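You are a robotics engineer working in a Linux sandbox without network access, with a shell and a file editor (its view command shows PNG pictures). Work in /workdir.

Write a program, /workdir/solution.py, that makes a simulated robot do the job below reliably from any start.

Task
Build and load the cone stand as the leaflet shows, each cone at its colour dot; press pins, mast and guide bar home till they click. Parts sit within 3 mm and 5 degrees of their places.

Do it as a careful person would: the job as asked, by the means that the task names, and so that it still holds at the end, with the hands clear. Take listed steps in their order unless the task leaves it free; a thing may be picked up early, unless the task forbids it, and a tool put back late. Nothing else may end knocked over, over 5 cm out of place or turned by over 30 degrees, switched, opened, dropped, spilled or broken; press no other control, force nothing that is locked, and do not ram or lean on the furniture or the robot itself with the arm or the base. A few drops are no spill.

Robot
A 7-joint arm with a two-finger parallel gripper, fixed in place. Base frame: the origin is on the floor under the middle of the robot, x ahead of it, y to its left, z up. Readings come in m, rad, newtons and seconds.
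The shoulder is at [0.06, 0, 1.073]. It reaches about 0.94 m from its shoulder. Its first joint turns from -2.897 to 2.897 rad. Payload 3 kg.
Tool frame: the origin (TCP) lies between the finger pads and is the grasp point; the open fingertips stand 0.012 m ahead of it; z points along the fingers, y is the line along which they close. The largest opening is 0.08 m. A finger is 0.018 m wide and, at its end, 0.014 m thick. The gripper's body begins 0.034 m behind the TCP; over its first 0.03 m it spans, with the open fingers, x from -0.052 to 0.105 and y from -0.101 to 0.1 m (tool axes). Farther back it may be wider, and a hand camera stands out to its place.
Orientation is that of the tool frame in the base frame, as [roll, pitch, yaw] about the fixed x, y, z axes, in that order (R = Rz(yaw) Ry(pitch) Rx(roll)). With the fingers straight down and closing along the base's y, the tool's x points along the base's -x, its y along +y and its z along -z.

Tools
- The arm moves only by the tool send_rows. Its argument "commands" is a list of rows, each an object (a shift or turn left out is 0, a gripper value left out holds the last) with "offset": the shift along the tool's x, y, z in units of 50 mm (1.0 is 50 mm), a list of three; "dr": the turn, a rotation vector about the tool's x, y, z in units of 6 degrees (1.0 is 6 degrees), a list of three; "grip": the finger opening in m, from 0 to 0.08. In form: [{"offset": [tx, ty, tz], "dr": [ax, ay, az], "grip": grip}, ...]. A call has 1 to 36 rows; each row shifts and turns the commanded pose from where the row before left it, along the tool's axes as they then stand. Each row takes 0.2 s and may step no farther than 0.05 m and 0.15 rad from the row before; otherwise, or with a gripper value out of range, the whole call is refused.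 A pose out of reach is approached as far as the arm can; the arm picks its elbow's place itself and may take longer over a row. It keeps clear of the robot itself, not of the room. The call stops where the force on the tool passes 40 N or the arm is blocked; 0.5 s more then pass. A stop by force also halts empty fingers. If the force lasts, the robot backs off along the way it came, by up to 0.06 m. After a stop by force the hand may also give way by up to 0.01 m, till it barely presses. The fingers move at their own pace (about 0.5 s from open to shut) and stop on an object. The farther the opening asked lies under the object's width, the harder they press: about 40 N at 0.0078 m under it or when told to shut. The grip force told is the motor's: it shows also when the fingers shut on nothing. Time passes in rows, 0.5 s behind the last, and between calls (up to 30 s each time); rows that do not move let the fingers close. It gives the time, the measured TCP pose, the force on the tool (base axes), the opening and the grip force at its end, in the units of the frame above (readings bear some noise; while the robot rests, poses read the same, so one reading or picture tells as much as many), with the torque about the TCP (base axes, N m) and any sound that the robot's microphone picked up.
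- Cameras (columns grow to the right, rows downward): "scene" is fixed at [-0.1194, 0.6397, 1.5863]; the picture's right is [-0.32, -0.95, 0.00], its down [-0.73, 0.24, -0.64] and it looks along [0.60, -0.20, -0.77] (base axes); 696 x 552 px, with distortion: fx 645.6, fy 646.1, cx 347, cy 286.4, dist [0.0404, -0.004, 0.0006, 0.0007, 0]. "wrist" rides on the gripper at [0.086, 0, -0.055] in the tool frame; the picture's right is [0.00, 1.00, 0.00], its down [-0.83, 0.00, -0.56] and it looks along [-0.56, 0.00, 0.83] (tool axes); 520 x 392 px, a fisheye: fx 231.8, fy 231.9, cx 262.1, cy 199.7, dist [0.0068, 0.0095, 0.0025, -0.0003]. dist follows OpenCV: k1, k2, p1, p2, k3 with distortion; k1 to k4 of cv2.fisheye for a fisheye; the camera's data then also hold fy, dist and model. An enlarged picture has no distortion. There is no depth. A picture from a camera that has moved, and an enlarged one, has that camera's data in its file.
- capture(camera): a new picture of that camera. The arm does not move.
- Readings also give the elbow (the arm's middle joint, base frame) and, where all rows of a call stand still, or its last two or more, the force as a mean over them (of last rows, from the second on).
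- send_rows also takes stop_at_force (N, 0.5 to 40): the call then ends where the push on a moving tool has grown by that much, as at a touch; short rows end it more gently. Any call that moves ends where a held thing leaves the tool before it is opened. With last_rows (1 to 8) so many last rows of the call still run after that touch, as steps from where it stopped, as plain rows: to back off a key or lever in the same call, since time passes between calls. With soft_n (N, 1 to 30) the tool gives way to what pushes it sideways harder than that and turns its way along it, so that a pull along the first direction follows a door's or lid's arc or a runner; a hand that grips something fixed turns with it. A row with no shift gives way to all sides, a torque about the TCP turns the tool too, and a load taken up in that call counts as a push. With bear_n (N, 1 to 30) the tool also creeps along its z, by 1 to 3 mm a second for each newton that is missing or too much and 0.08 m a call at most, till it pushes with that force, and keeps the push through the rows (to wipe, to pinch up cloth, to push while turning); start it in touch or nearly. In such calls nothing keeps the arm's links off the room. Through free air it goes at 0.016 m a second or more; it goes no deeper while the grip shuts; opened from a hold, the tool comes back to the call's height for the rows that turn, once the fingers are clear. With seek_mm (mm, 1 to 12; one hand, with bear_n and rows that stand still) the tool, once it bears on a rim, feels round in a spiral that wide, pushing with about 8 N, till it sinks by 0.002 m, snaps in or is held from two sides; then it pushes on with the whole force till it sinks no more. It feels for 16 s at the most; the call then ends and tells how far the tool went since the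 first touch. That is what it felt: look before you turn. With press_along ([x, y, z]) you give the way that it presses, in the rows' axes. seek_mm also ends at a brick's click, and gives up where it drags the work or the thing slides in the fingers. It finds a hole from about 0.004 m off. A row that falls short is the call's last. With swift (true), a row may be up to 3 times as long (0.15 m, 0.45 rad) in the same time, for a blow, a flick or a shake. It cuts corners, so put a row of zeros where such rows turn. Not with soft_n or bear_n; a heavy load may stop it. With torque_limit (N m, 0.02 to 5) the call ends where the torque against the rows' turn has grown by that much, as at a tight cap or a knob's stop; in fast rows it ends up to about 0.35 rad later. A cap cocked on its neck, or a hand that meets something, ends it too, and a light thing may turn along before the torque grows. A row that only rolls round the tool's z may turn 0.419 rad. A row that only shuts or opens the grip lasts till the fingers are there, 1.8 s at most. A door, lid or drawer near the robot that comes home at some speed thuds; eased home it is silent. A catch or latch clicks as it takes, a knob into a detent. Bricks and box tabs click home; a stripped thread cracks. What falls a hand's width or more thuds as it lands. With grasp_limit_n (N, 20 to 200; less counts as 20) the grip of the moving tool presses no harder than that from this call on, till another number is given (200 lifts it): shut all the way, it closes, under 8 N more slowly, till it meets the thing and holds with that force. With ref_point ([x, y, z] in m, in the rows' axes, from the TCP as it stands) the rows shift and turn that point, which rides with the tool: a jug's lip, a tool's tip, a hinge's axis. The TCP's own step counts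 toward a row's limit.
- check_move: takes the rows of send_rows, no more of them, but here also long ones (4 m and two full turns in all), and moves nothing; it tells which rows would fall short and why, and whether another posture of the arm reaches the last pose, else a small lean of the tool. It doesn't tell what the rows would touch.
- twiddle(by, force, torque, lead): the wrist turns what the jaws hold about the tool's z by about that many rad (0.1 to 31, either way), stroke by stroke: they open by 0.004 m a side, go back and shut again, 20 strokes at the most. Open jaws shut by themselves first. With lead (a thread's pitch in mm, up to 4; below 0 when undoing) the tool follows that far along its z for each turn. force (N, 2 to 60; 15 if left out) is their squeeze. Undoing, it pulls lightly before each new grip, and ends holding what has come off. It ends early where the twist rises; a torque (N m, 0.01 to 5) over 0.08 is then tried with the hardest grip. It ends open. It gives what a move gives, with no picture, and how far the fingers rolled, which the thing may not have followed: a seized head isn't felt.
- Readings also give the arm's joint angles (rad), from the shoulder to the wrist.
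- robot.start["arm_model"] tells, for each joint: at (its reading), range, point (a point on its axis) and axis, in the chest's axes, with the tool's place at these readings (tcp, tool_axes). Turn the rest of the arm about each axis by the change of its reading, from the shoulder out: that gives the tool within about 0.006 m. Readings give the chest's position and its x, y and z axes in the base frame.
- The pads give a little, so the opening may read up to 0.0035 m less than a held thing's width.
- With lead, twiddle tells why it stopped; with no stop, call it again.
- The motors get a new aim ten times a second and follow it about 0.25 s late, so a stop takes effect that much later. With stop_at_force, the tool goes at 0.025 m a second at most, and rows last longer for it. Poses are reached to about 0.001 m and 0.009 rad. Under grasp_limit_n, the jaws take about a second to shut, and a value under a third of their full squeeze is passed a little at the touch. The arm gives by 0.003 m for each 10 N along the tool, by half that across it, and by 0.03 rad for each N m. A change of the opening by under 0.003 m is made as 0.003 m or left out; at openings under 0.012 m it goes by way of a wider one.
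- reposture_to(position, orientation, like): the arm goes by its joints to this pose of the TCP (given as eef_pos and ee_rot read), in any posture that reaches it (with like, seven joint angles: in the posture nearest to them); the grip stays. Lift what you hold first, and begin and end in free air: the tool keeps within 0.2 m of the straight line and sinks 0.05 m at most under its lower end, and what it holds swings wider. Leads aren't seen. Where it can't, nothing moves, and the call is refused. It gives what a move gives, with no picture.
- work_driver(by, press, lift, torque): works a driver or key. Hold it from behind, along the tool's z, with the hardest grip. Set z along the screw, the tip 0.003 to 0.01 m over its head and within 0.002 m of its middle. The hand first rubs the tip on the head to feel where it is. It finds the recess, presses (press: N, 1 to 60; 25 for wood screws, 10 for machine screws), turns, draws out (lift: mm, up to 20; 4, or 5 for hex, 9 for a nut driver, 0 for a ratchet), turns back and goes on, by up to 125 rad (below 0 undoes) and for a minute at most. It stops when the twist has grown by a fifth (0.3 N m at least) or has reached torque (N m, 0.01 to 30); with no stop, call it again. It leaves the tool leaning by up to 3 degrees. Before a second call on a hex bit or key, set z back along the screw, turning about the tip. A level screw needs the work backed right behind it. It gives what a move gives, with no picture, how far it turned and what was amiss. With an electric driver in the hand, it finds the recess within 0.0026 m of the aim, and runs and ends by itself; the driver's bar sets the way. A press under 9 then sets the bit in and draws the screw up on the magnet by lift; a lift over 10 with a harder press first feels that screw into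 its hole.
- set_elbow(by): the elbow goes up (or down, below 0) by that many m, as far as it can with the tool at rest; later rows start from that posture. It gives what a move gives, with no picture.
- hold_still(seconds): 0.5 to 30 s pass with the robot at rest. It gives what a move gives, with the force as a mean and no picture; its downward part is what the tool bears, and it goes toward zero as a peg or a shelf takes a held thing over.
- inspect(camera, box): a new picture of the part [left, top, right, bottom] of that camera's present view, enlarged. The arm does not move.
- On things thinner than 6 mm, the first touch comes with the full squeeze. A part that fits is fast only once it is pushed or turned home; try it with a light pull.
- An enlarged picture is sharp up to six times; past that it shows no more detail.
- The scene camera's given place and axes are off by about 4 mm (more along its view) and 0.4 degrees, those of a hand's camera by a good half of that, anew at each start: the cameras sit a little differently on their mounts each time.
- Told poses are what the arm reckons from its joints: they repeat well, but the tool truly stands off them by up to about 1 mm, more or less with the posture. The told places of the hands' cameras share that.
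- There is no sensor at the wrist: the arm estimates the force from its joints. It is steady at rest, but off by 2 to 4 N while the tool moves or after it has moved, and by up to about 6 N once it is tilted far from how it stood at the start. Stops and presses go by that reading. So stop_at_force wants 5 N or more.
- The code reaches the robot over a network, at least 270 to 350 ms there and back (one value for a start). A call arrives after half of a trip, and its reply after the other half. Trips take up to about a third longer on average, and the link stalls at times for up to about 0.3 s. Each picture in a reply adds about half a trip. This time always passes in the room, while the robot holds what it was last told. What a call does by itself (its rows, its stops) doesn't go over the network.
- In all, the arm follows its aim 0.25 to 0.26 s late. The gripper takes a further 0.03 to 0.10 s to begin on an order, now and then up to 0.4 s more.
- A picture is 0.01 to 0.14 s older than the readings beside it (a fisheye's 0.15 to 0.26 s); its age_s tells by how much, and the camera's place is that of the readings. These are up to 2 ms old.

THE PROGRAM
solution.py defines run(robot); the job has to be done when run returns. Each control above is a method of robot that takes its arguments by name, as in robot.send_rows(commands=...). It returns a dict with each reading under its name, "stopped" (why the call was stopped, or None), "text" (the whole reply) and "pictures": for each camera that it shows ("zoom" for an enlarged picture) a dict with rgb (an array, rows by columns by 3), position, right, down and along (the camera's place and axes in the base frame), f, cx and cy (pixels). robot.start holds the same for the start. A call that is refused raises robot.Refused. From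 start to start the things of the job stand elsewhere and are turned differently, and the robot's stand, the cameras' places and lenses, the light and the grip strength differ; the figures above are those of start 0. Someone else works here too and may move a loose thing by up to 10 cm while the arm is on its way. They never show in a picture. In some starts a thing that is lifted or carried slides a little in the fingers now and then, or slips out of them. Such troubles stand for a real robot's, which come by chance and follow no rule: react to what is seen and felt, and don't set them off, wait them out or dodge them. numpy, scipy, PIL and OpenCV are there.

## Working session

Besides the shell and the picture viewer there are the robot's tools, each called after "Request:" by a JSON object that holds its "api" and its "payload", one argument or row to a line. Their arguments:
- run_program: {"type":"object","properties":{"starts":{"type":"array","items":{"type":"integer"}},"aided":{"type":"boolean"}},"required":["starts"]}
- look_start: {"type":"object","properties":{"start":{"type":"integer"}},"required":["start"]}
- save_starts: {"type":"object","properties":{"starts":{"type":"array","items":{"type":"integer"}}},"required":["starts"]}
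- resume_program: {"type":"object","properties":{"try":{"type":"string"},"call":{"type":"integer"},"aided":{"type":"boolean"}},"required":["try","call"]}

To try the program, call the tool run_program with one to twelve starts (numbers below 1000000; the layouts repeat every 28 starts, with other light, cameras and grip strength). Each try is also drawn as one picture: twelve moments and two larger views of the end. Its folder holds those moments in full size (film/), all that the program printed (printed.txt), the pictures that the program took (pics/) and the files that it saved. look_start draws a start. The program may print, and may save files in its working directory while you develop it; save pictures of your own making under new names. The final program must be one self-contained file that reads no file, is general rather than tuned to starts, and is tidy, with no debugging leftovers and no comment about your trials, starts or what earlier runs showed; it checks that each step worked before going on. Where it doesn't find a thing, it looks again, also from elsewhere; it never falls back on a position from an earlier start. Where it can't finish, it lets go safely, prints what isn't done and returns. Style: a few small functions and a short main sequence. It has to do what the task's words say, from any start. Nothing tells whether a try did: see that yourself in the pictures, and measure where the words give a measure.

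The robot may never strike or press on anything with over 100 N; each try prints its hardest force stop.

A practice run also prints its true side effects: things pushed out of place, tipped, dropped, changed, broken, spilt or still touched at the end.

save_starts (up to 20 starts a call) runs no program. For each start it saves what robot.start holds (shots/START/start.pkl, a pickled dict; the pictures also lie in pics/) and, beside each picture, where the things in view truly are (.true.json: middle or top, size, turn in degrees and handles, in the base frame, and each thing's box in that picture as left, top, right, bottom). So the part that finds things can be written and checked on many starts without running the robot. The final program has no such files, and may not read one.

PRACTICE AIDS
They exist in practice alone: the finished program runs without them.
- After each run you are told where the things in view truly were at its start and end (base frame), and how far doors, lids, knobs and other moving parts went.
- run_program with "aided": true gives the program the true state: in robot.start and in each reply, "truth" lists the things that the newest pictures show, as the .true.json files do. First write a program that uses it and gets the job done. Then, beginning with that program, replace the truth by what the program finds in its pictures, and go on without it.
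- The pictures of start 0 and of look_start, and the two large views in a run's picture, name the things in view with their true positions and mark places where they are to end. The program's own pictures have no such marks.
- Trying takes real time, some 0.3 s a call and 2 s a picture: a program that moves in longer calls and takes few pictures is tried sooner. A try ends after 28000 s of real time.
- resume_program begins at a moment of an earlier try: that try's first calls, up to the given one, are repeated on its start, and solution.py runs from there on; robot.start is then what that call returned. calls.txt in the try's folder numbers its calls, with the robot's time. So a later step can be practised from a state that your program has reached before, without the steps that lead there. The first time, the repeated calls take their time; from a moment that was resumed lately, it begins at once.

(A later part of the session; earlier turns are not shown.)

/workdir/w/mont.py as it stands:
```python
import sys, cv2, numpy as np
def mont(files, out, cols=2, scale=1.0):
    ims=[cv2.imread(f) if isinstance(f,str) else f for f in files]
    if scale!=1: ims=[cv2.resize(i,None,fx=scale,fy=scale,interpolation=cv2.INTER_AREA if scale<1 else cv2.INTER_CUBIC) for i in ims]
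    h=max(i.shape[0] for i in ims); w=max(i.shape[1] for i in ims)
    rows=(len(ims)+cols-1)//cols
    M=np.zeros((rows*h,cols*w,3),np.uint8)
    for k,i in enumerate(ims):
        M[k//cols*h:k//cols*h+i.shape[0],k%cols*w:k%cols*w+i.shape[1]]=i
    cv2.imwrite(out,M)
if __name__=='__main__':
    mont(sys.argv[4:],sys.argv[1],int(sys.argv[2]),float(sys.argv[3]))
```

Request:
{"api": "run_program", "payload": {
  "starts": [0],
  "aided": true
}}

```text
start 0: the program ran to its end; ended at 30 s after 22 calls; force stops 0; side effects: none; picture: runs/004_start0/film.png
truly, at the start (base frame, m): felt pad middle [0.739, 0.414, 0.76], turned -45.0 degrees; cone holder middle [0.623, 0.316, 0.769], turned -141.0 degrees; overlock cone middle [0.234, 0.712, 0.804], turned -45.0 degrees; felt pad middle [0.804, 0.349, 0.76], turned -45.0 degrees; cone holder middle [0.537, 0.318, 0.769], turned 0.0 degrees; overlock cone middle [0.365, 0.667, 0.804], turned -132.0 degrees; felt pad middle [0.675, 0.35, 0.76], turned -45.0 degrees; cone holder middle [0.634, 0.25, 0.769], turned -162.0 degrees; overlock cone middle [0.236, 0.584, 0.804], turned 112.0 degrees; felt pad middle [0.74, 0.285, 0.76], turned -45.0 degrees; cone holder middle [0.46, 0.341, 0.769], turned -146.0 degrees; overlock cone middle [0.3, 0.774, 0.804], turned -45.0 degrees; spool pin middle [0.315, 0.513, 0.791], turned -45.0 degrees; spool pin middle [0.35, 0.477, 0.791], turned -45.0 degrees; spool pin middle [0.385, 0.442, 0.791], turned -45.0 degrees; spool pin middle [0.421, 0.407, 0.791], turned -45.0 degrees
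truly, at the end (base frame, m): felt pad middle [0.739, 0.414, 0.76], turned -45.0 degrees; cone holder middle [0.623, 0.316, 0.769], turned -141.0 degrees; overlock cone middle [0.234, 0.712, 0.804], turned -45.0 degrees; cone holder middle [0.537, 0.318, 0.769], turned 0.0 degrees; overlock cone middle [0.365, 0.667, 0.804], turned -132.0 degrees; felt pad middle [0.675, 0.35, 0.76], turned -45.0 degrees; cone holder middle [0.634, 0.25, 0.769], turned -162.0 degrees; overlock cone middle [0.236, 0.584, 0.804], turned 112.0 degrees; felt pad middle [0.74, 0.285, 0.76], turned -45.0 degrees; cone holder middle [0.46, 0.341, 0.769], turned -146.0 degrees; overlock cone middle [0.3, 0.774, 0.804], turned -45.0 degrees; spool pin middle [0.315, 0.513, 0.791], turned -45.0 degrees; spool pin middle [0.35, 0.477, 0.791], turned -45.0 degrees; spool pin middle [0.385, 0.442, 0.791], turned -45.0 degrees; spool pin middle [0.421, 0.407, 0.791], turned -45.0 degrees; guide mast middle [0.689, 0.463, 0.854], turned -45.0 degrees
tre': [0.804, 0.349, 0.76], 'size': [0.053, 0.056, 0.008], 'yaw': -45.0, 'tilt': 0, 'foot_top_z': [0.756, 0.764]}, {'name': 'cone holder', 'centre': [0.537, 0.318, 0.769], 'size': [0.034, 0.034, 0.04], 'yaw': 0.0, 'tilt': 0, 'foot_top_z': [0.749, 0.789]}, {'name': 'overlock cone', 'centre': [0.365, 0.667, 0.804], 'size': [0.056, 0.053, 0.11], 'yaw': -132.0, 'tilt': 0, 'foot_top_z': [0.749, 0.859]}, {'name': 'felt pad', 'centre': [0.675, 0.35, 0.76], 'size': [0.053, 0.056, 0.008], 'yaw': -45.0, 'tilt': 0, 'foot_top_z': [0.756, 0.764]}, {'name': 'cone holder', 'centre': [0.634, 0.25, 0.769], 'size': [0.034, 0.034, 0.04], 'yaw': -162.0, 'tilt': 0, 'foot_top_z': [0.749, 0.789]}, {'name': 'overlock cone', 'centre': [0.236, 0.584, 0.804], 'size': [0.056, 0.053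, 0.11], 'yaw': 112.0, 'tilt': 0, 'foot_top_z': [0.749, 0.859]}, {'name': 'felt pad', 'centre': [0.74, 0.285, 0.76], 'size': [0.053, 0.056, 0.008], 'yaw': -45.0, 'tilt': 0, 'foot_top_z': [0.756, 0.764]}, {'name': 'cone holder', 'centre': [0.46, 0.341, 0.769], 'size': [0.034, 0.034, 0.04], 'yaw': -146.0, 'tilt': 0, 'foot_top_z': [0.749, 0.789]}, {'name': 'overlock cone', 'centre': [0.3, 0.774, 0.804], 'size': [0.056, 0.053, 0.11], 'yaw': -45.0, 'tilt': 0, 'foot_top_z': [0.749, 0.859]}, {'name': 'spool pin', 'centre': [0.315, 0.513, 0.791], 'size': [0.008, 0.008, 0.085], 'yaw': -45.0, 'tilt': 0, 'foot_top_z': [0.749, 0.834]}, {'name': 'spool pin', 'centre': [0.35, 0.477, 0.791], 'size': [0.008, 0.008, 0.085], 'yaw': -45.0, 'tilt': 0, 'foot_top_z': [0.749, 0.834]}, {'name': 'spool pin', 'centre': [0.385, 0.442, 0.791], 'size': [0.008, 0.008, 0.085], 'yaw': -45.0, 'tilt': 0, 'foot_top_z': [0.749, 0.834]}, {'name': 'spool pin', 'centre': [0.421, 0.407, 0.791], 'size': [0.008, 0.008, 0.085], 'yaw': -45.0, 'tilt': 0, 'foot_top_z': [0.749, 0.834]}], 'pictures': {}}
goto 8 [-0.0008 -0.0008 -0.0017] [ 0.00453389 -0.00536611  0.00119241] None [] 1.2979762554168701 15.6
goto 6 [-1.e-04  4.e-04  8.e-04] [0.0004146  0.00749037 0.0011805 ] None [] 1.0977864265441895 17.8
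goto 3 [-6.e-04 -1.e-04  3.e-04] [ 0.00170857 -0.00395188  0.0031913 ] None [] 0.9443626403808594 19.3
[0.452, -0.021, 0.546, 2.147, 0.01, 1.011, 0.202]
goto 12 [ 4.e-04  1.e-04 -1.e-04] [ 0.00183408  0.00099368 -0.00160243] None [] 1.559558391571045 23.0
[0.468, -0.016, 0.527, 2.142, 0.01, 1.012, -1.365]
goto 23 [-2.e-04 -1.e-04  2.e-04] [-0.00607947 -0.00097328 -0.00720345] None [] 3.037416934967041 28.9
[0.449, -0.016, 0.55, 2.14, 0.003, 1.019, 1.787]
```

```bash
cd /workdir; cut -c1-420 runs/004_start0/printed.txt | sed -n 12,200p | grep -v -e '^ee\|^ft\|^torque\|^chest\|^elbow\|^grip'; grep -o "'name': 'guide[^}]*}" runs/004_start0/printed.txt | sort -u; ls runs/004_start0/pics; cd runs/004_start0/pics; python3 ../../../w/mont.py ../../../w/a.png 3 1 $(ls *.png | tail -n +3 | head -7);  python3 ../../../w/mont.py ../../../w/b.png 3 1 $(ls *.png | tail -n 3)
```

```text
dict_keys(['stopped', 'text', 'time_s', 'eef_pos', 'ee_rot', 'ft_force', 'torque', 'gripper_width', 'gripper_force', 'joint angles', 'elbow', "joints allow a turn about the tool's z of", 'chest position', 'chest axes', 'truth', 'pictures'])
time_s: 4.2
mean force: [1.4, 0.0, -0.17]
joint angles: [0.464, 0.136, 0.415, 1.834, -0.061, 1.185, 0.113]
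goto 4 [0.     0.0008 0.0006] [ 0.00183238 -0.0009968  -0.00180492] None [] 0.9295051097869873 6.3
goto 1 [-0.0006 -0.0007 -0.0013] [0.00112607 0.00112629 0.00019449] None [] 0.8600666522979736 7.3
1.66 times; it has an f, cx and cy of its own dict_keys(['stopped', 'text', '1.66 times; it has an f, cx and cy of its own', 'truth', 'pictures']) {'position': array([0.3895, 0.4395, 1.004 ]), 'right': array([-0.7065,  0.7077,  0.0017]), 'down': array([0.586 , 0.5836, 0.5622]), 'along': array([ 0.3969,  0.3982, -0.827 ]), 'f': 385.8, 'cx': 265.1, 'cy': 268.3, 'age_s': 0.223, 'rgb': (520, 520, 3)} 0.8806788921356201
5.93 times; it has an f, cx and cy of its own dict_keys(['stopped', 'text', '5.93 times; it has an f, cx and cy of its own', 'truth', 'pictures']) {'position': array([0.3895, 0.4395, 1.004 ]), 'right': array([-0.7065,  0.7077,  0.0017]), 'down': array([0.586 , 0.5836, 0.5623]), 'along': array([ 0.3969,  0.3982, -0.8269]), 'f': 1375.5, 'cx': 273.0, 'cy': 261.4, 'age_s': 0.245, 'rgb': (520, 520, 3)} 1.7600231170654297
0.52 times; it has an f, cx and cy of its own dict_keys(['stopped', 'text', '0.52 times; it has an f, cx and cy of its own', 'truth', 'pictures']) {'position': array([0.3895, 0.4395, 1.004 ]), 'right': array([-0.7065,  0.7077,  0.0017]), 'down': array([0.586 , 0.5836, 0.5622]), 'along': array([ 0.3969,  0.3982, -0.827 ]), 'f': 121.2, 'cx': 259.8, 'cy': 259.8, 'age_s': 0.245, 'rgb': (520, 520, 3)} 2.627892255783081
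1.33 times; it has an f, cx and cy of its own dict_keys(['stopped', 'text', '1.33 times; it has an f, cx and cy of its own', 'truth', 'pictures']) {'position': array([0.3895, 0.4395, 1.004 ]), 'right': array([-0.7065,  0.7077,  0.0017]), 'down': array([0.586 , 0.5836, 0.5622]), 'along': array([ 0.3969,  0.3982, -0.827 ]), 'f': 308.6, 'cx': 265.4, 'cy': 39.5, 'age_s': 0.234, 'rgb': (520, 520, 3)} 3.4343831539154053
goto 1 [0.0009 0.0004 0.0008] [ 0.00254042 -0.00028779  0.00019608] None [] 0.8424794673919678 10.9
goto 1 [-3.e-04 -4.e-04  1.e-04] [-0.00749036  0.00240863  0.00020706] None [] 0.5761511325836182 11.9
{'stopped': None, 'text': 'would fall short: row 1 (row 1: the arm is stretched; short by 0.181 m and 0.0 rad; no clear posture reaches the last pose from here)', 'would fall short': 'row 1 (row 1: the arm is stretched; short by 0.181 m and 0.0 rad; no clear posture reaches the last pose from here)', 'truth': [{'name': 'felt pad', 'centre': [0.739, 0.414, 0.76], 'size': [0.053, 0.056, 0.008], 'yaw': -45.0, 'tilt': 0,
goto 8 [-0.0008 -0.0008 -0.0017] [ 0.00453389 -0.00536611  0.00119241] None [] 1.2979762554168701 15.6
goto 6 [-1.e-04  4.e-04  8.e-04] [0.0004146  0.00749037 0.0011805 ] None [] 1.0977864265441895 17.8
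goto 3 [-6.e-04 -1.e-04  3.e-04] [ 0.00170857 -0.00395188  0.0031913 ] None [] 0.9443626403808594 19.3
[0.452, -0.021, 0.546, 2.147, 0.01, 1.011, 0.202]
goto 12 [ 4.e-04  1.e-04 -1.e-04] [ 0.00183408  0.00099368 -0.00160243] None [] 1.559558391571045 23.0
[0.468, -0.016, 0.527, 2.142, 0.01, 1.012, -1.365]
goto 23 [-2.e-04 -1.e-04  2.e-04] [-0.00607947 -0.00097328 -0.00720345] None [] 3.037416934967041 28.9
[0.449, -0.016, 0.55, 2.14, 0.003, 1.019, 1.787]
000_scene.json
000_scene.png
000_wrist.json
000_wrist.png
003_wrist.json
003_wrist.png
007_zoom.json
007_zoom.png
008_zoom.json
008_zoom.png
009_zoom.json
009_zoom.png
010_zoom.json
010_zoom.png
014_zoom.json
014_zoom.png
016_wrist.json
016_wrist.png
021_zoom.json
021_zoom.png
024_zoom.json
024_zoom.png
027_zoom.json
027_zoom.png
```

View /workdir/w/a.png

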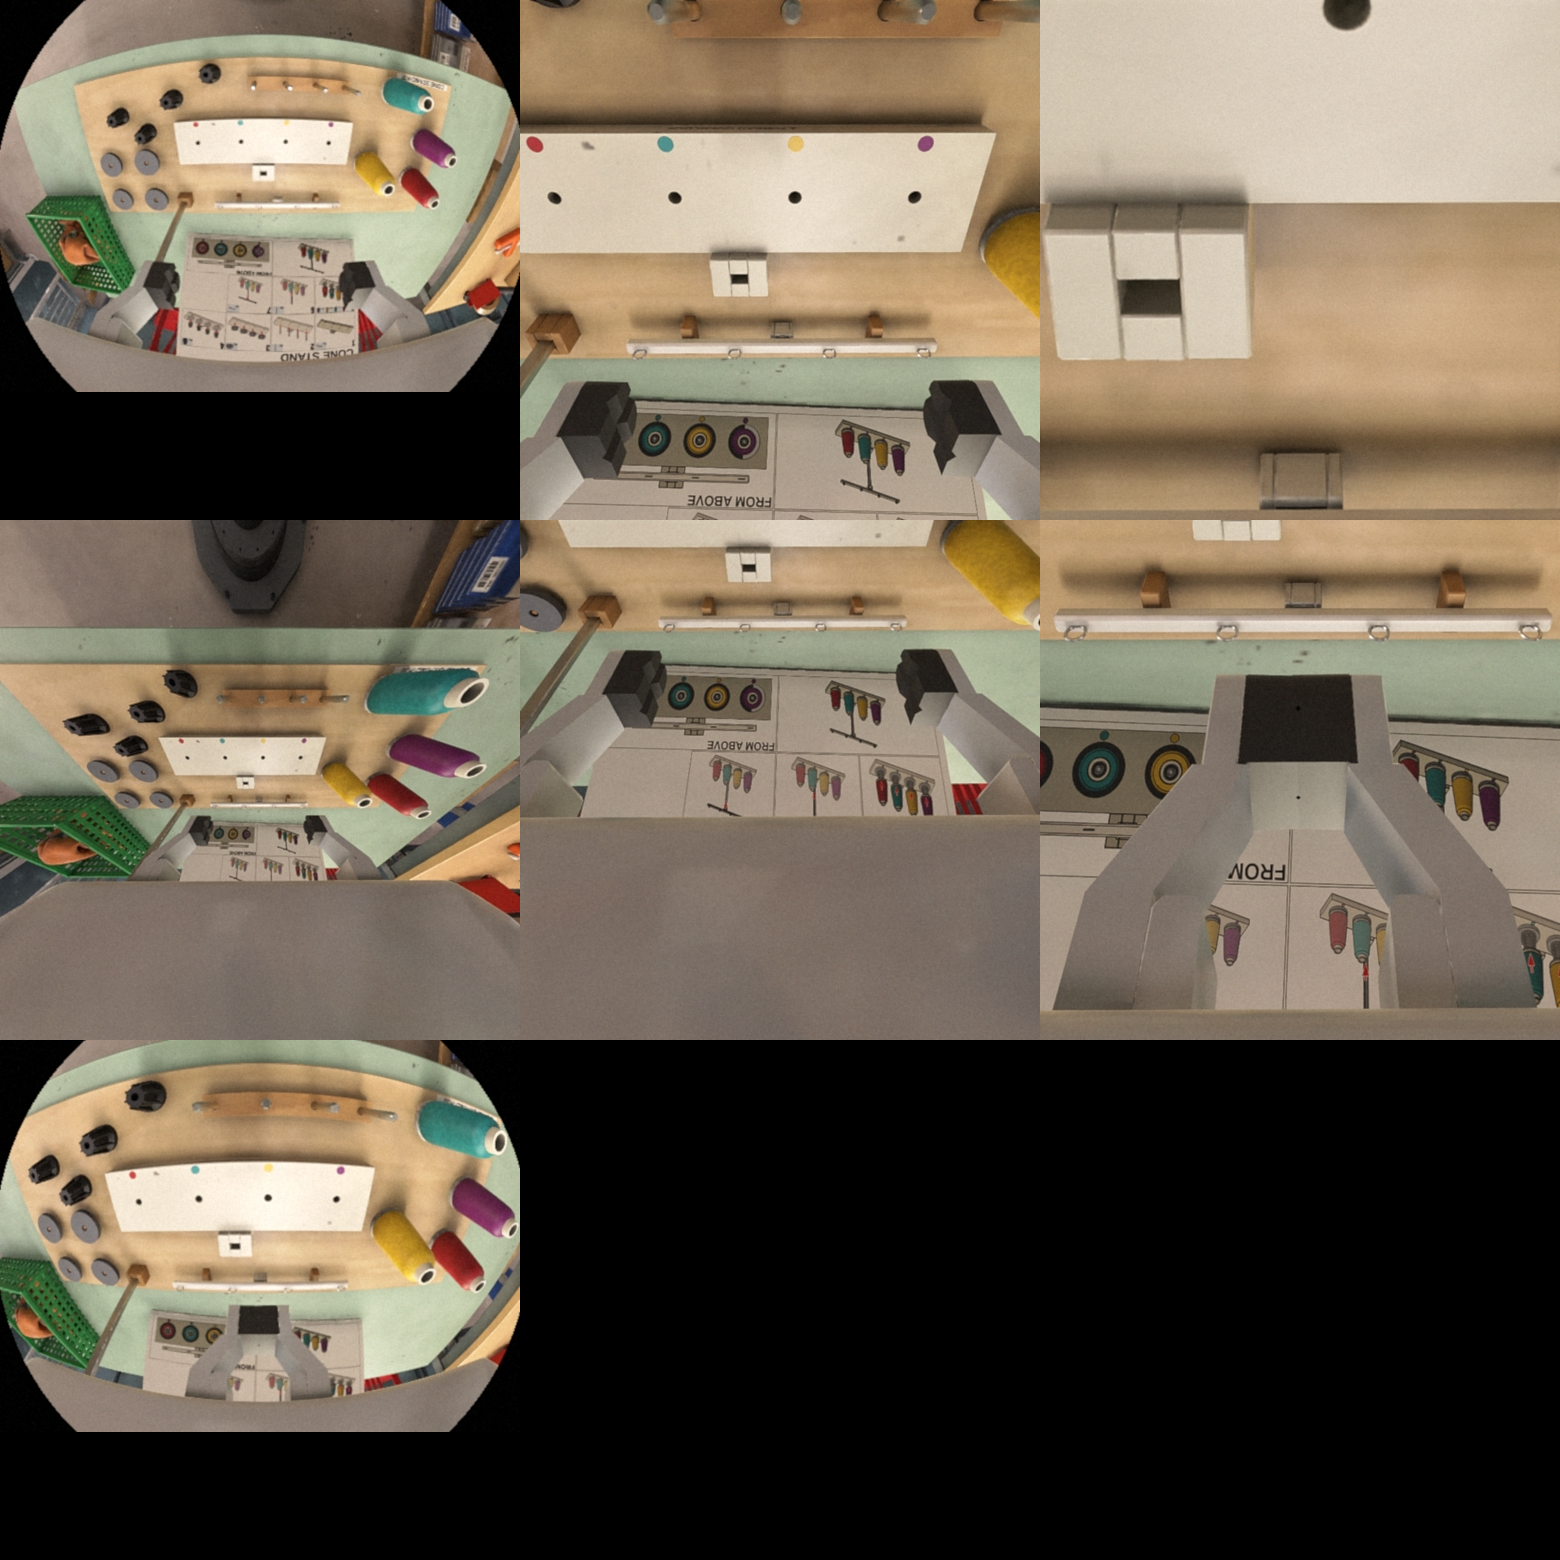

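View /workdir/w/b.png

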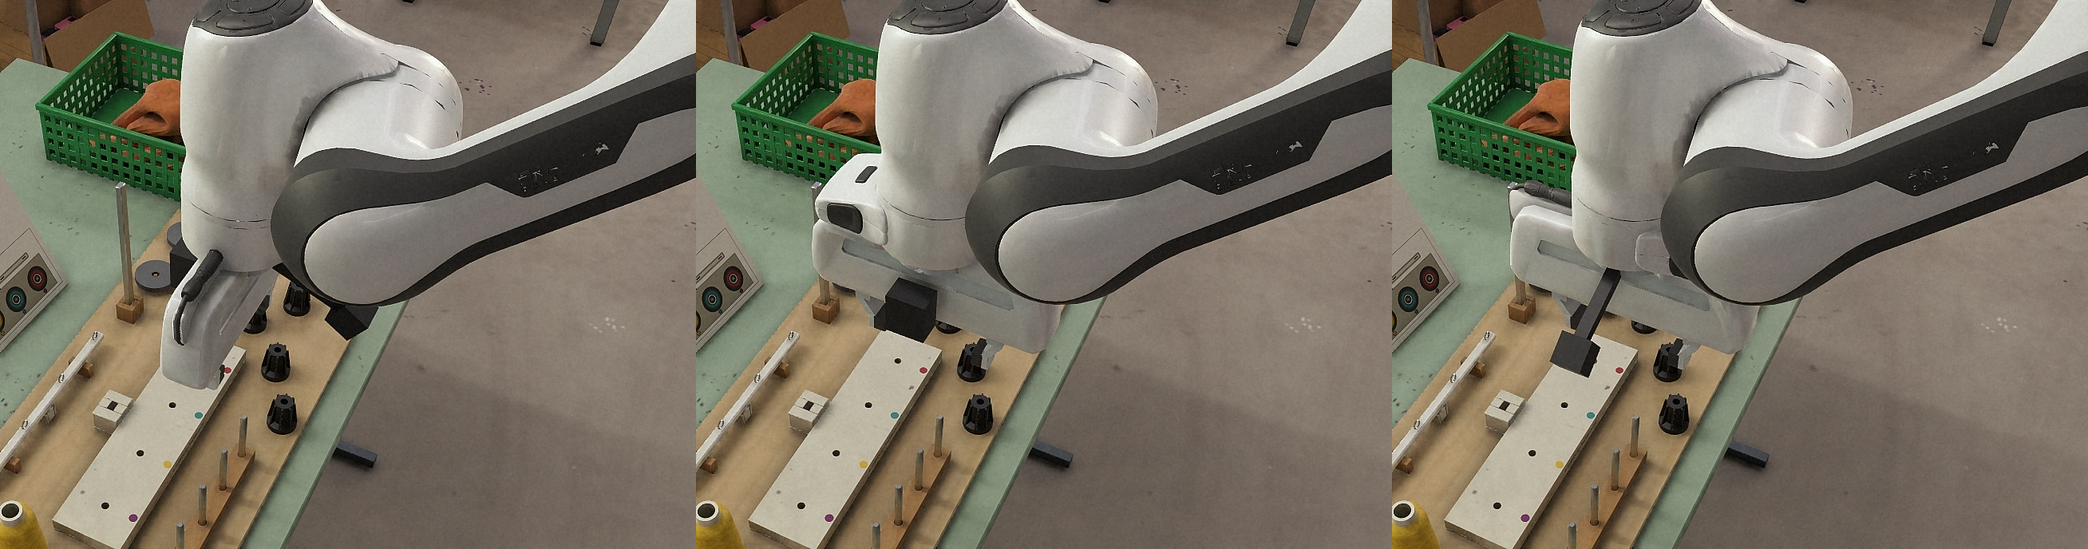

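```bash
cd /workdir
cat > w/lib0.py <<'E'
import numpy as np, cv2, time, pickle
from scipy.spatial.transform import Rotation as Rot
np.set_printoptions(precision=4,suppress=True,linewidth=160)
def pose(r): return np.array(r['eef_pos']), Rot.from_euler('xyz', r['ee_rot']).as_matrix()
def down(yaw, tilt=0):
    return (Rot.from_euler('z',yaw,degrees=True)*Rot.from_euler('y',180-tilt,degrees=True)).as_matrix()
class Cam:
    def __init__(s,d,mount=np.zeros(6)):
        R=np.stack([d['right'],d['down'],d['along']],1); U,_,V=np.linalg.svd(R); R=U@V
        s.C=np.array(d['position'])+R@mount[:3]; s.R=R@Rot.from_rotvec(mount[3:]).as_matrix()
        s.f=np.array([d['f'],d.get('fy',d['f'])]); s.c=np.array([d['cx'],d['cy']]); s.model=d.get('model'); s.k=d.get('dist'); s.rgb=d.get('rgb')
    def px(s,P):
        q=(np.asarray(P,float)-s.C)@s.R
        if s.model=='fisheye':
            r=np.maximum(np.hypot(q[...,0],q[...,1]),1e-9); t=np.arctan2(r,q[...,2])
            u=q[...,:2]*(t*np.polyval([*s.k[::-1],1],t*t)/r)[...,None]
        else:
            u=q[...,:2]/np.maximum(q[...,2:],1e-6)
            if s.model:
                r2=(u*u).sum(-1,keepdims=True); u=u*(1+s.k[0]*r2+s.k[1]*r2*r2)
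        return u*s.f+s.c
    def ray(s,uv):
        u=(np.asarray(uv,float)-s.c)/s.f
        assert not s.model
        d=np.concatenate([u,np.ones_like(u[...,:1])],-1)@s.R.T
        return d/np.linalg.norm(d,axis=-1,keepdims=True)
    def on(s,uv,z):
        d=s.ray(uv); return s.C+d*((z-s.C[2])/d[...,2:])
class Arm:
    def __init__(s,robot):
        s.robot=robot; s.r=robot.start; s.p,s.R=pose(s.r); s.log=[]
        s.w=robot.start['pictures'].get('wrist')
    def rows(s,p,R,grip=None,step=0.04,rest=0):
        p=np.array(p,float); rv=Rot.from_matrix(s.R.T@R).as_rotvec()
        n=int(max(1,np.ceil(np.linalg.norm(p-s.p)/step),np.ceil(np.linalg.norm(rv)/0.14)))
        rows=[]
        for i in range(n):
            Ri=s.R@Rot.from_rotvec(rv*i/n).as_matrix()
            row={'offset':list(Ri.T@(p-s.p)/n/0.05),'dr':list(rv/n/np.radians(6))}
            if grip is not None: row['grip']=grip
            rows.append(row)
        return rows+[{'offset':[0,0,0]}]*rest
    def go(s,p,R=None,grip=None,step=0.04,rest=2,**kw):
        R=s.R if R is None else R
        rows=s.rows(p,R,grip,step,rest)
        for i in range(0,len(rows),36):
            s.r=s.robot.send_rows(commands=rows[i:i+36],**kw)
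        s.p,s.R=np.array(p,float),R
        p1,R1=pose(s.r)
        print('go',s.p,'err',(p1-s.p)*1e3,Rot.from_matrix(R1@R.T).as_rotvec()*1e3,'F',s.r['ft_force'],'w',s.r['gripper_width'],s.r['gripper_force'],s.r['stopped'],s.r['time_s'],[k for k in s.r if k not in KEYS])
        if s.r['stopped'] or 'bear_n' in kw or 'soft_n' in kw: s.p,s.R=p1,R1
        return s.r
    def cam(s):
        p,R=pose(s.r)
        ax=R@np.array([[0,1,0],[-.8278,0,-.561],[-.561,0,.8278]]).T
        return Cam(dict(position=p+R@[.0855,0,-.055],right=ax[:,0],down=ax[:,1],along=ax[:,2],f=231.8,cx=262.1,cy=199.7,dist=[0.0068,0.0095,0.0025,-0.0003],model='fisheye'))
    def zoom(s,c,rad,tag=''):
        P=np.array(c)+rad*np.r_[np.eye(3),-np.eye(3)] if np.ndim(c)==1 else np.array(c)
        u=s.cam().px(P); lo=np.maximum(u.min(0),0); hi=np.minimum(u.max(0),[520,392])
        z=s.robot.inspect(camera='wrist',box=[int(lo[0]),int(lo[1]),int(hi[0]),int(hi[1])])['pictures']['zoom']
        s.log.append((tag,z,{k:v for k,v in s.r.items() if k not in('truth','pictures')})); return z
    def view(s,c,yaw,tilt,d,**kw):
        R=down(yaw,tilt); C=np.array(c)-d*(R@[-.561,0,.8278])
        return s.go(C-R@[.0855,0,-.055],R,**kw)
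    def save(s): pickle.dump(s.log,open('log.pkl','wb'))
KEYS={'stopped', 'text', 'time_s', 'eef_pos', 'ee_rot', 'ft_force', 'torque', 'gripper_width', 'gripper_force', 'joint angles', 'elbow', "joints allow a turn about the tool's z of", 'chest position', 'chest axes', 'truth', 'pictures','mean force'}
E
cat > w/e1.py <<'E'
def run(robot):
    a=Arm(robot)
    for k in range(2): a.go(a.p)
    B=np.array([0.44,0.525,0.765]); U=np.array([1,-1,0])/2**.5; V=np.array([1,1,0])/2**.5
    a.go([0.4,0.4,1.1],down(45))
    for yaw,tilt,d in ((45,-20,0.36),(45,0,0.36),(100,-10,0.4),(-10,-10,0.4),(-45,-20,0.42),(45,-34,0.42),(135,-20,0.42)):
        a.view(B,yaw,tilt,d)
        a.zoom([B+U*i*0.17+V*j*0.06 for i in(-1,1) for j in(-1,1)],0,'base')
        a.zoom(B+V*0.055,0.04,'socket')
        a.zoom([0.689,0.463,0.86],0.115,'mast')
        a.zoom([B+V*0.14+U*i*0.15+V*j*0.04 for i in(-1,1) for j in(-1,1)],0,'bar')
        a.zoom([0.368,0.46,0.79],0.1,'rack')
    a.go([0.4,0.4,1.1],down(45))
    for c,r,tag in (([0.46,0.341,0.769],0.03,'holder'),([0.675,0.35,0.76],0.04,'pad'),([0.421,0.407,0.791],0.05,'pin'),([0.236,0.584,0.804],0.07,'cone')):
        for yaw,tilt,d in ((30,20,0.27),(30,-25,0.27)):
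            a.view(c,yaw,tilt,d+r)
            a.zoom(c,r,tag)
    a.save()
E
cat w/lib0.py w/e1.py > solution.py
```

```text
(no output)
```

Request:
{"api": "run_program", "payload": {
  "starts": [0],
  "aided": true
}}

```text
start 0: the program ran to its end; ended at 71 s after 62 calls; force stops 0; side effects: none; picture: runs/005_start0/film.png
truly, at the start (base frame, m): felt pad middle [0.739, 0.414, 0.76], turned -45.0 degrees; cone holder middle [0.623, 0.316, 0.769], turned -141.0 degrees; overlock cone middle [0.234, 0.712, 0.804], turned -45.0 degrees; felt pad middle [0.804, 0.349, 0.76], turned -45.0 degrees; cone holder middle [0.537, 0.318, 0.769], turned 0.0 degrees; overlock cone middle [0.365, 0.667, 0.804], turned -132.0 degrees; felt pad middle [0.675, 0.35, 0.76], turned -45.0 degrees; cone holder middle [0.634, 0.25, 0.769], turned -162.0 degrees; overlock cone middle [0.236, 0.584, 0.804], turned 112.0 degrees; felt pad middle [0.74, 0.285, 0.76], turned -45.0 degrees; cone holder middle [0.46, 0.341, 0.769], turned -146.0 degrees; overlock cone middle [0.3, 0.774, 0.804], turned -45.0 degrees; spool pin middle [0.315, 0.513, 0.791], turned -45.0 degrees; spool pin middle [0.35, 0.477, 0.791], turned -45.0 degrees; spool pin middle [0.385, 0.442, 0.791], turned -45.0 degrees; spool pin middle [0.421, 0.407, 0.791], turned -45.0 degrees
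truly, at the end (base frame, m): cone holder middle [0.623, 0.316, 0.769], turned -141.0 degrees; overlock cone middle [0.234, 0.712, 0.804], turned -45.0 degrees; cone holder middle [0.537, 0.318, 0.769], turned 0.0 degrees; overlock cone middle [0.365, 0.667, 0.804], turned -132.0 degrees; felt pad middle [0.675, 0.35, 0.76], turned -45.0 degrees; cone holder middle [0.634, 0.25, 0.769], turned -162.0 degrees; overlock cone middle [0.236, 0.584, 0.804], turned 112.0 degrees; cone holder middle [0.46, 0.341, 0.769], turned -146.0 degrees; overlock cone middle [0.3, 0.774, 0.804], turned -45.0 degrees; spool pin middle [0.315, 0.513, 0.791], turned -45.0 degrees; spool pin middle [0.35, 0.477, 0.791], turned -45.0 degrees; spool pin middle [0.385, 0.442, 0.791], turned -45.0 degrees; spool pin middle [0.421, 0.407, 0.791], turned -45.0 degrees; thread guide bar middle [0.555, 0.605, 0.769], turned -45.0 degrees; cone stand base middle [0.493, 0.5, 0.765], turned -45.0 degrees; cone stand kit board middle [0.491, 0.499, 0.757], turned -45.0 degrees
go [0.4839 0.0377 1.0297] err [ 0.  -0.1  0. ] [0. 0. 0.] F [0.0, 0.0, 0.0] w 0.0802 0.0 None 1.3 []
go [0.4839 0.0377 1.0297] err [ 0.  -0.1  0. ] [0. 0. 0.] F [0.0, 0.0, 0.0] w 0.0802 0.1 None 2.7 []
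go [0.4 0.4 1.1] err [-0.1  0.3 -0.7] [-2.5404  0.2878  0.1961] F [0.6, -1.4, 0.3] w 0.0802 0.0 None 6.0 []
go [0.4214 0.5064 1.0332] err [-0.3868  0.0132 -0.0845] [ 0.3986 -2.52   -2.2623] F [0.2, 0.3, 3.0] w 0.0802 0.0 None 8.0 []
go [0.3577 0.4427 1.008 ] err [-0.4503 -0.2503 -0.208 ] [-1.7052  1.1218  5.1949] F [1.3, 0.5, 0.8] w 0.0802 0.1 None 12.3 []
go [0.4554 0.4375 1.061 ] err [-0.5273 -0.6076 -0.0448] [-0.0865  3.5771 -2.3595] F [-1.8, 0.0, 0.4] w 0.0802 0.0 None 17.4 []
go [0.3525 0.5404 1.061 ] err [-0.0076  0.1727 -0.1448] [-2.1539 -3.21    3.2141] F [0.8, 0.7, 0.7] w 0.0802 0.0 None 23.9 []
go [0.411  0.554  1.0914] err [ 0.067  -0.467  -0.1695] [-1.8559 -1.0648 -1.9924] F [-0.7, 0.3, 0.6] w 0.0802 0.0 None 28.6 []
go [0.4677 0.5527 1.0916] err [-19.7237  -0.4237  -0.6854] [   2.3602  -89.6047 -521.8645] F [1.0, -1.6, 1.2] w 0.0802 0.2 None 33.8 ['out of reach, approached as far as the arm can']
go [0.469  0.496  1.0914] err [-47.867    6.467   -2.2695] [   0.5943  -92.0898 -520.1809] F [0.0, 0.9, 1.0] w 0.0802 0.0 None 39.9 []
go [0.4 0.4 1.1] err [-87.5  53.2 -10.7] [  -2.1454  -92.3747 -523.2954] F [0.3, 1.0, 0.7] w 0.0802 0.1 None 46.0 []
go [0.3354 0.269  0.9224] err [-128.7506   99.0664  -19.0609] [   2.5642  -89.4052 -521.3032] F [-0.7, 0.1, 0.2] w 0.0802 0.0 None 48.4 []
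go [0.4658 0.3443 0.9792] err [-113.5736   25.5666   -5.8183] [   5.9119  -89.8202 -519.7234] F [0.3, 1.0, 1.1] w 0.0802 0.0 None 51.4 []
go [0.5433 0.274  0.9192] err [-153.1333   -4.2822   -0.4209] [   0.13    -91.1232 -522.4489] F [-0.8, 0.5, -0.2] w 0.0802 0.1 None 54.3 []
go [0.6794 0.3525 0.9801] err [-138.3001  -81.6404   12.5084] [   2.2078  -90.7842 -520.1848] F [-1.0, 0.2, 0.6] w 0.0802 0.1 None 57.2 []
go [0.2823 0.3269 0.9561] err [-95.2159 118.5693 -21.881 ] [   5.4509  -89.6493 -522.1617] F [-0.3, 1.8, 0.0] w 0.0802 0.1 None 60.9 []
go [0.424  0.4087 1.021 ] err [-78.6266  38.7526  -7.9649] [   2.554   -91.7524 -518.1887] F [0.8, 1.2, 1.6] w 0.0802 0.1 None 63.9 []
go [0.0833 0.4958 0.9808] err [ 14.0187 195.2722 -35.4011] [   2.475   -89.4155 -523.3019] F [-0.4, 0.6, 1.4] w 0.0802 0.2 None 67.4 []
go [0.2363 0.5842 1.0537] err [ 30.7203 108.9385 -20.3116] [   4.5252  -92.2665 -520.9568] F [0.9, 1.1, 1.0] w 0.0802 0.0 None 70.3 []
```

```bash
cd /workdir; ls runs/005_start0 runs/005_start0/pics | head -20; ls *.pkl; cd runs/005_start0/pics; python3 ../../../w/mont.py ../../../w/a.png 4 0.9 $(ls *zoom.png | head -12)
```

```text
runs/005_start0:
calls.txt
film
film.png
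log.pkl
pics
printed.txt
solution.py

runs/005_start0/pics:
000_scene.json
000_scene.png
000_wrist.json
000_wrist.png
006_zoom.json
006_zoom.png
007_zoom.json
007_zoom.png
008_zoom.json
008_zoom.pngls: cannot access '*.pkl': No such file or directory
```

View /workdir/w/a.png

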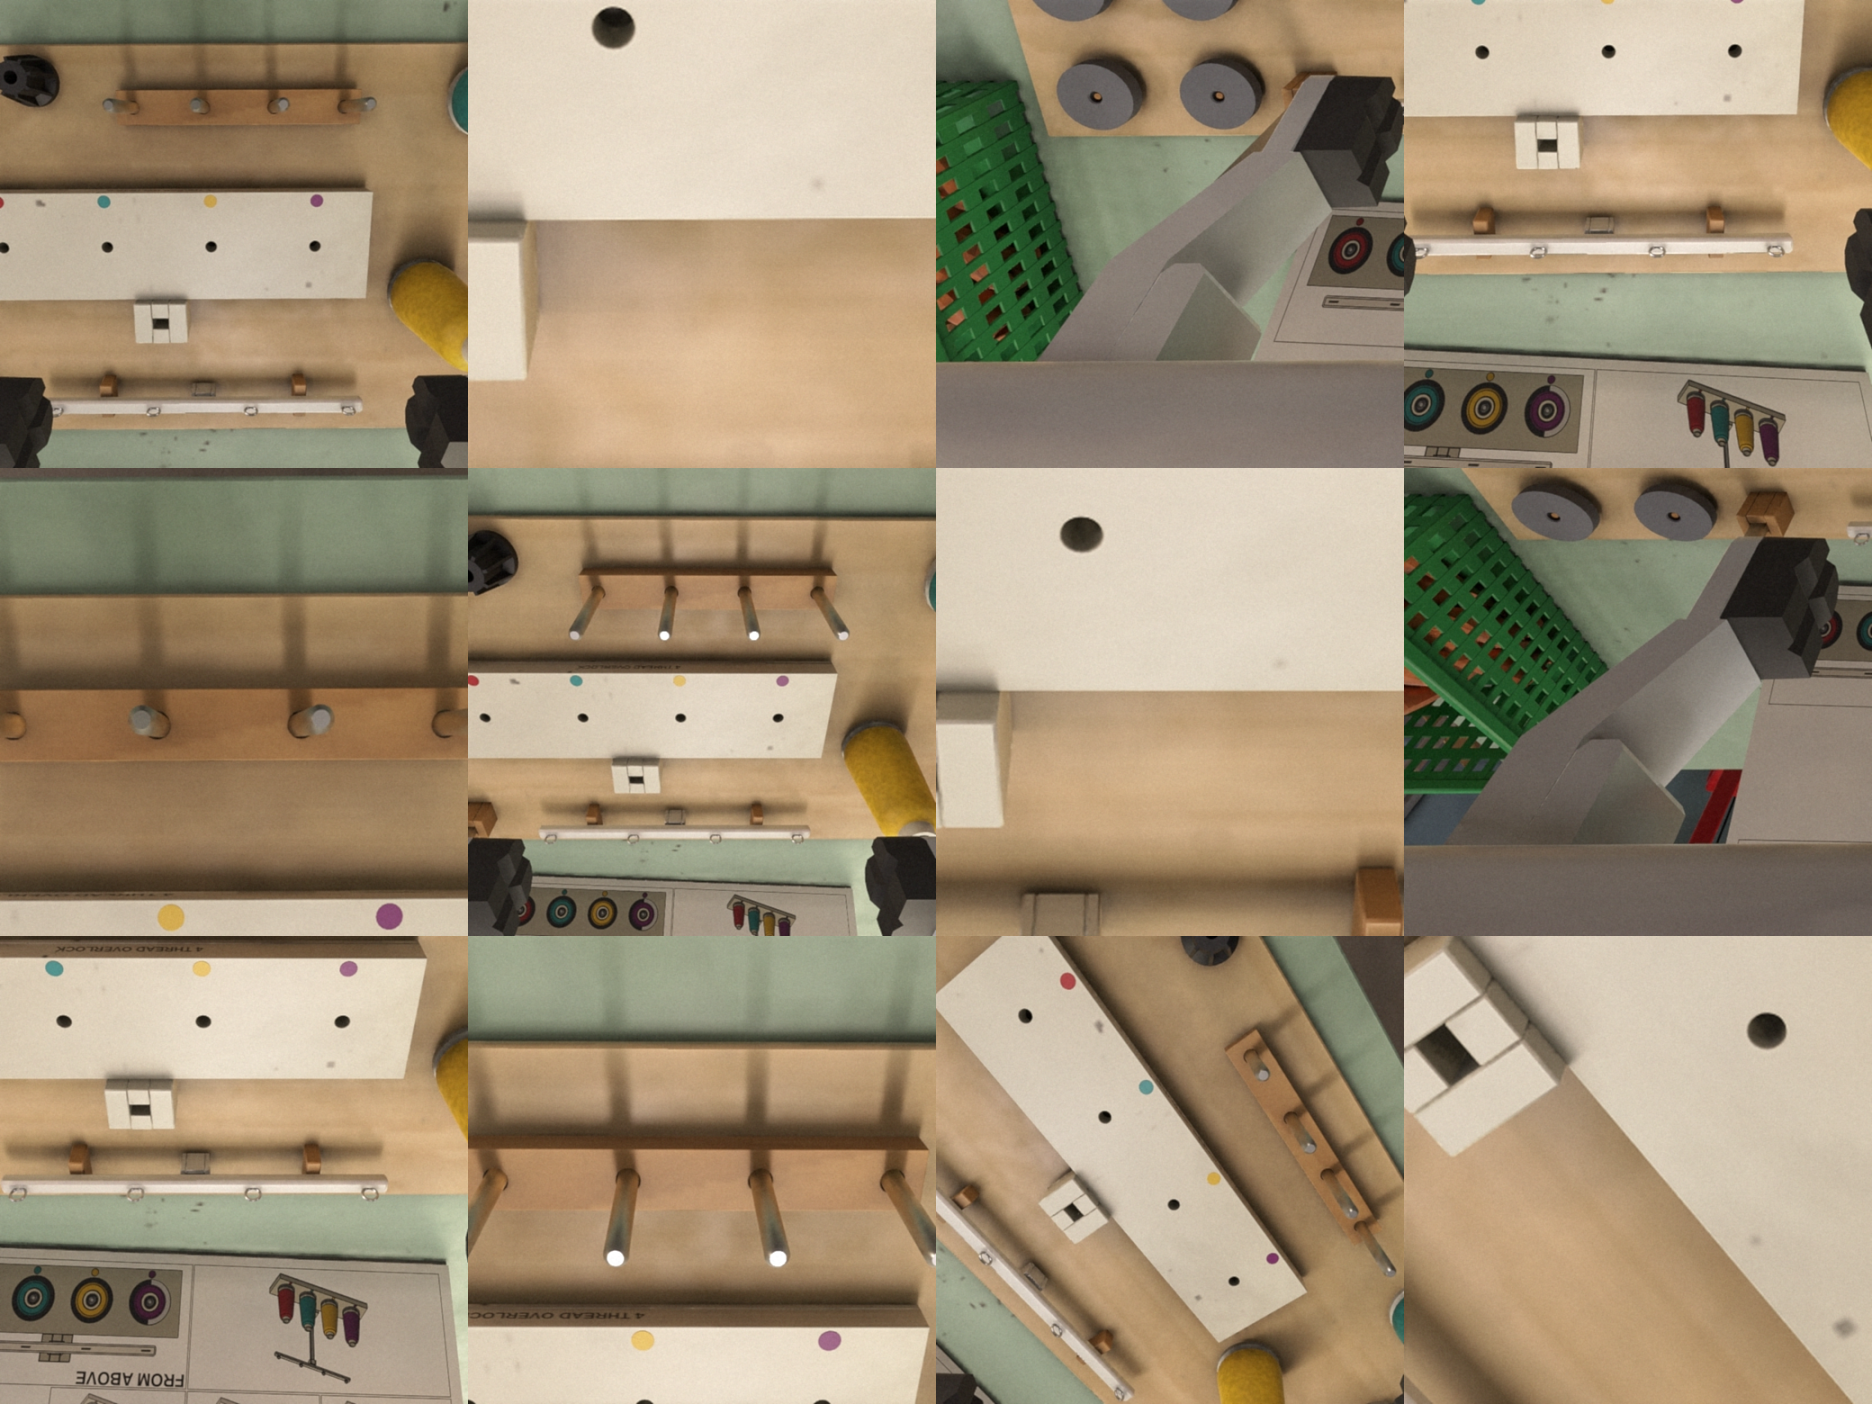

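```bash
cd /workdir; python3 - <<'E'
s=open('w/lib0.py').read()
s=s.replace("if s.r['stopped'] or 'bear_n'","if s.r['stopped'] or any('reach' in k for k in s.r) or 'bear_n'")
s=s.replace("if k not in('truth','pictures')","if k not in('pictures',)")
open('w/lib0.py','w').write(s)
E
cat > w/e1.py <<'E'
def run(robot):
    a=Arm(robot)
    B=np.array([0.481,0.488,0.765]); U=np.array([1,-1,0])/2**.5; V=np.array([1,1,0])/2**.5
    a.go([0.4,0.4,1.1],down(45))
    for k in range(3): a.go(a.p)
    for yaw,tilt,d in ((45,-20,0.36),(45,10,0.36),(100,-10,0.4),(135,0,0.44),(200,-10,0.44),(100,10,0.4),(-10,-10,0.4),(-45,-10,0.42)):
        a.view(B,yaw,tilt,d,rest=5)
        a.zoom([B+U*i*0.17+V*j*0.06 for i in(-1,1) for j in(-1,1)],0,'base')
        a.zoom(B+V*0.06,0.04,'socket')
        a.zoom([[0.555,0.605,0.769]+U*i*0.14+V*j*0.04 for i in(-1,1) for j in(-1,1)],0,'bar')
    a.go([0.4,0.4,1.1],down(45))
    for c,r,tag,d0 in (([0.689,0.463,0.854],0.12,'mast',0.4),([0.46,0.341,0.769],0.03,'holder',0.3),([0.675,0.35,0.76],0.04,'pad',0.33),([0.421,0.407,0.791],0.05,'pin',0.3),([0.236,0.584,0.804],0.07,'cone',0.34)):
        for yaw,tilt in ((30,25),(80,15),(-20,-10)):
            a.view(c,yaw,tilt,d0,rest=5)
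            a.zoom(c,r,tag)
            if tag=='mast': a.zoom([0.689,0.463,0.95],0.02,'masttop');a.zoom([0.689,0.463,0.77],0.03,'mastfoot')
        a.go(a.p+[0,0,0.1])
    a.save()
E
cat w/lib0.py w/e1.py > solution.py
```

```text
(no output)
```

Request:
{"api": "run_program", "payload": {
  "starts": [0],
  "aided": true
}}

```text
start 0: the program ran to its end; ended at 124 s after 78 calls; force stops 0; side effects: none; picture: runs/006_start0/film.png
truly, at the start (base frame, m): felt pad middle [0.739, 0.414, 0.76], turned -45.0 degrees; cone holder middle [0.623, 0.316, 0.769], turned -141.0 degrees; overlock cone middle [0.234, 0.712, 0.804], turned -45.0 degrees; felt pad middle [0.804, 0.349, 0.76], turned -45.0 degrees; cone holder middle [0.537, 0.318, 0.769], turned 0.0 degrees; overlock cone middle [0.365, 0.667, 0.804], turned -132.0 degrees; felt pad middle [0.675, 0.35, 0.76], turned -45.0 degrees; cone holder middle [0.634, 0.25, 0.769], turned -162.0 degrees; overlock cone middle [0.236, 0.584, 0.804], turned 112.0 degrees; felt pad middle [0.74, 0.285, 0.76], turned -45.0 degrees; cone holder middle [0.46, 0.341, 0.769], turned -146.0 degrees; overlock cone middle [0.3, 0.774, 0.804], turned -45.0 degrees; spool pin middle [0.315, 0.513, 0.791], turned -45.0 degrees; spool pin middle [0.35, 0.477, 0.791], turned -45.0 degrees; spool pin middle [0.385, 0.442, 0.791], turned -45.0 degrees; spool pin middle [0.421, 0.407, 0.791], turned -45.0 degrees
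truly, at the end (base frame, m): felt pad middle [0.739, 0.414, 0.76], turned -45.0 degrees; cone holder middle [0.623, 0.316, 0.769], turned -141.0 degrees; overlock cone middle [0.234, 0.712, 0.804], turned -45.0 degrees; felt pad middle [0.804, 0.349, 0.76], turned -45.0 degrees; cone holder middle [0.537, 0.318, 0.769], turned 0.0 degrees; overlock cone middle [0.365, 0.667, 0.804], turned -132.0 degrees; felt pad middle [0.675, 0.35, 0.76], turned -45.0 degrees; cone holder middle [0.634, 0.25, 0.769], turned -162.0 degrees; overlock cone middle [0.236, 0.584, 0.804], turned 112.0 degrees; felt pad middle [0.74, 0.285, 0.76], turned -45.0 degrees; cone holder middle [0.46, 0.341, 0.769], turned -146.0 degrees; overlock cone middle [0.3, 0.774, 0.804], turned -45.0 degrees; spool pin middle [0.315, 0.513, 0.791], turned -45.0 degrees; spool pin middle [0.35, 0.477, 0.791], turned -45.0 degrees; spool pin middle [0.385, 0.442, 0.791], turned -45.0 degrees; spool pin middle [0.421, 0.407, 0.791], turned -45.0 degrees
0802 0.0 None 52.2 []
go [0.6533 0.2605 1.0848] err [-0.1923 -0.2918 -1.3615] [1.1347 5.2852 1.7773] F [-0.7, 0.2, -0.2] w 0.0802 0.0 None 56.9 []
go [0.6055 0.4934 1.15  ] err [ 0.8842 -7.3858 -3.0448] [10.0168 -9.1793 51.32  ] F [0.0, 0.5, 1.8] w 0.0802 0.0 None 62.0 ['out of reach, approached as far as the arm can']
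go [0.6064 0.486  1.247 ] err [ -0.7  -1.7 -96.6] [0. 0. 0.] F [1.2, 0.5, 0.2] w 0.0802 0.1 None 64.5 ['out of reach, approached as far as the arm can']
go [0.3242 0.2626 0.9092] err [-0.3494  0.6756 -0.1328] [ 2.0834 -0.7228  0.6682] F [0.6, 0.6, 0.6] w 0.0802 0.1 None 69.3 []
go [0.4374 0.213  0.9343] err [-0.4225  0.8435  0.4781] [-4.0088 -0.8567 -0.08  ] F [-0.8, -0.2, 0.8] w 0.0802 0.0 None 73.1 []
go [0.4149 0.3574 0.9738] err [-0.1239  1.0937  0.4192] [ 0.2688 -3.8563  1.1994] F [1.8, 0.7, 0.3] w 0.0802 0.1 None 78.0 []
go [0.4149 0.3574 1.0738] err [0.0761 0.7937 0.5192] [ 0.2688 -3.8563  1.1994] F [1.0, 0.5, 0.8] w 0.0802 0.0 None 80.3 []
go [0.517  0.2588 0.9156] err [-0.3506  0.7499  0.3727] [-2.9849 -1.3433  0.4761] F [-0.6, 0.1, 0.6] w 0.0802 0.1 None 83.8 []
go [0.6485 0.1996 0.945 ] err [-0.4834  0.6829  0.5462] [-4.3496 -2.7515 -4.594 ] F [-1.2, -0.9, 1.4] w 0.0802 0.0 None 87.5 []
go [0.6184 0.3706 0.9922] err [0.1985 1.4998 0.24  ] [-0.9704  1.9157 -1.2491] F [0.0, 0.0, 1.0] w 0.0802 0.1 None 92.4 []
go [0.6184 0.3706 1.0922] err [0.2985 1.4998 0.04  ] [-0.9704  1.9157 -1.2491] F [0.6, 0.1, 1.7] w 0.0802 0.0 None 94.8 []
go [0.2852 0.3286 0.9312] err [ 0.1506  0.8756 -0.2328] [-2.9193  2.1607  1.3232] F [-0.3, 0.3, 1.7] w 0.0802 0.1 None 98.6 []
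go [0.3984 0.279  0.9563] err [0.0775 1.1435 0.0781] [-0.4079 -3.4519 -2.6009] F [-1.5, -0.7, 0.0] w 0.0802 0.1 None 102.3 []
go [0.3759 0.4234 0.9958] err [ 0.4761  1.7937 -0.2808] [-5.9416  2.658   1.6195] F [0.2, -0.2, 1.4] w 0.0802 0.1 None 107.2 []
go [0.3759 0.4234 1.0958] err [ 0.7761  1.1937 -0.0808] [-6.6262  0.7788  1.613 ] F [-1.0, -0.6, 1.1] w 0.0802 0.1 None 109.5 []
go [0.0705 0.4885 0.9648] err [-0.1176  0.9413 -0.3589] [-5.0585 -1.3762 -4.3663] F [1.4, -0.8, 0.0] w 0.0802 0.0 None 113.2 []
go [0.2082 0.4262 0.9955] err [ 0.1296  1.7294 -0.4977] [-0.0685 -1.5499  0.9169] F [2.5, -0.4, -0.1] w 0.0802 0.0 None 116.9 []
go [0.1756 0.606  1.0453] err [ 0.2393  1.4019 -0.5864] [-3.9894  5.1402  1.4539] F [0.0, 0.7, 0.3] w 0.0802 0.0 None 121.8 []
go [0.1756 0.606  1.1453] err [ 0.5393  2.1019 -0.1864] [-3.9842  5.1442 -0.5461] F [0.1, -1.0, 0.7] w 0.0802 0.0 None 124.1 []
```

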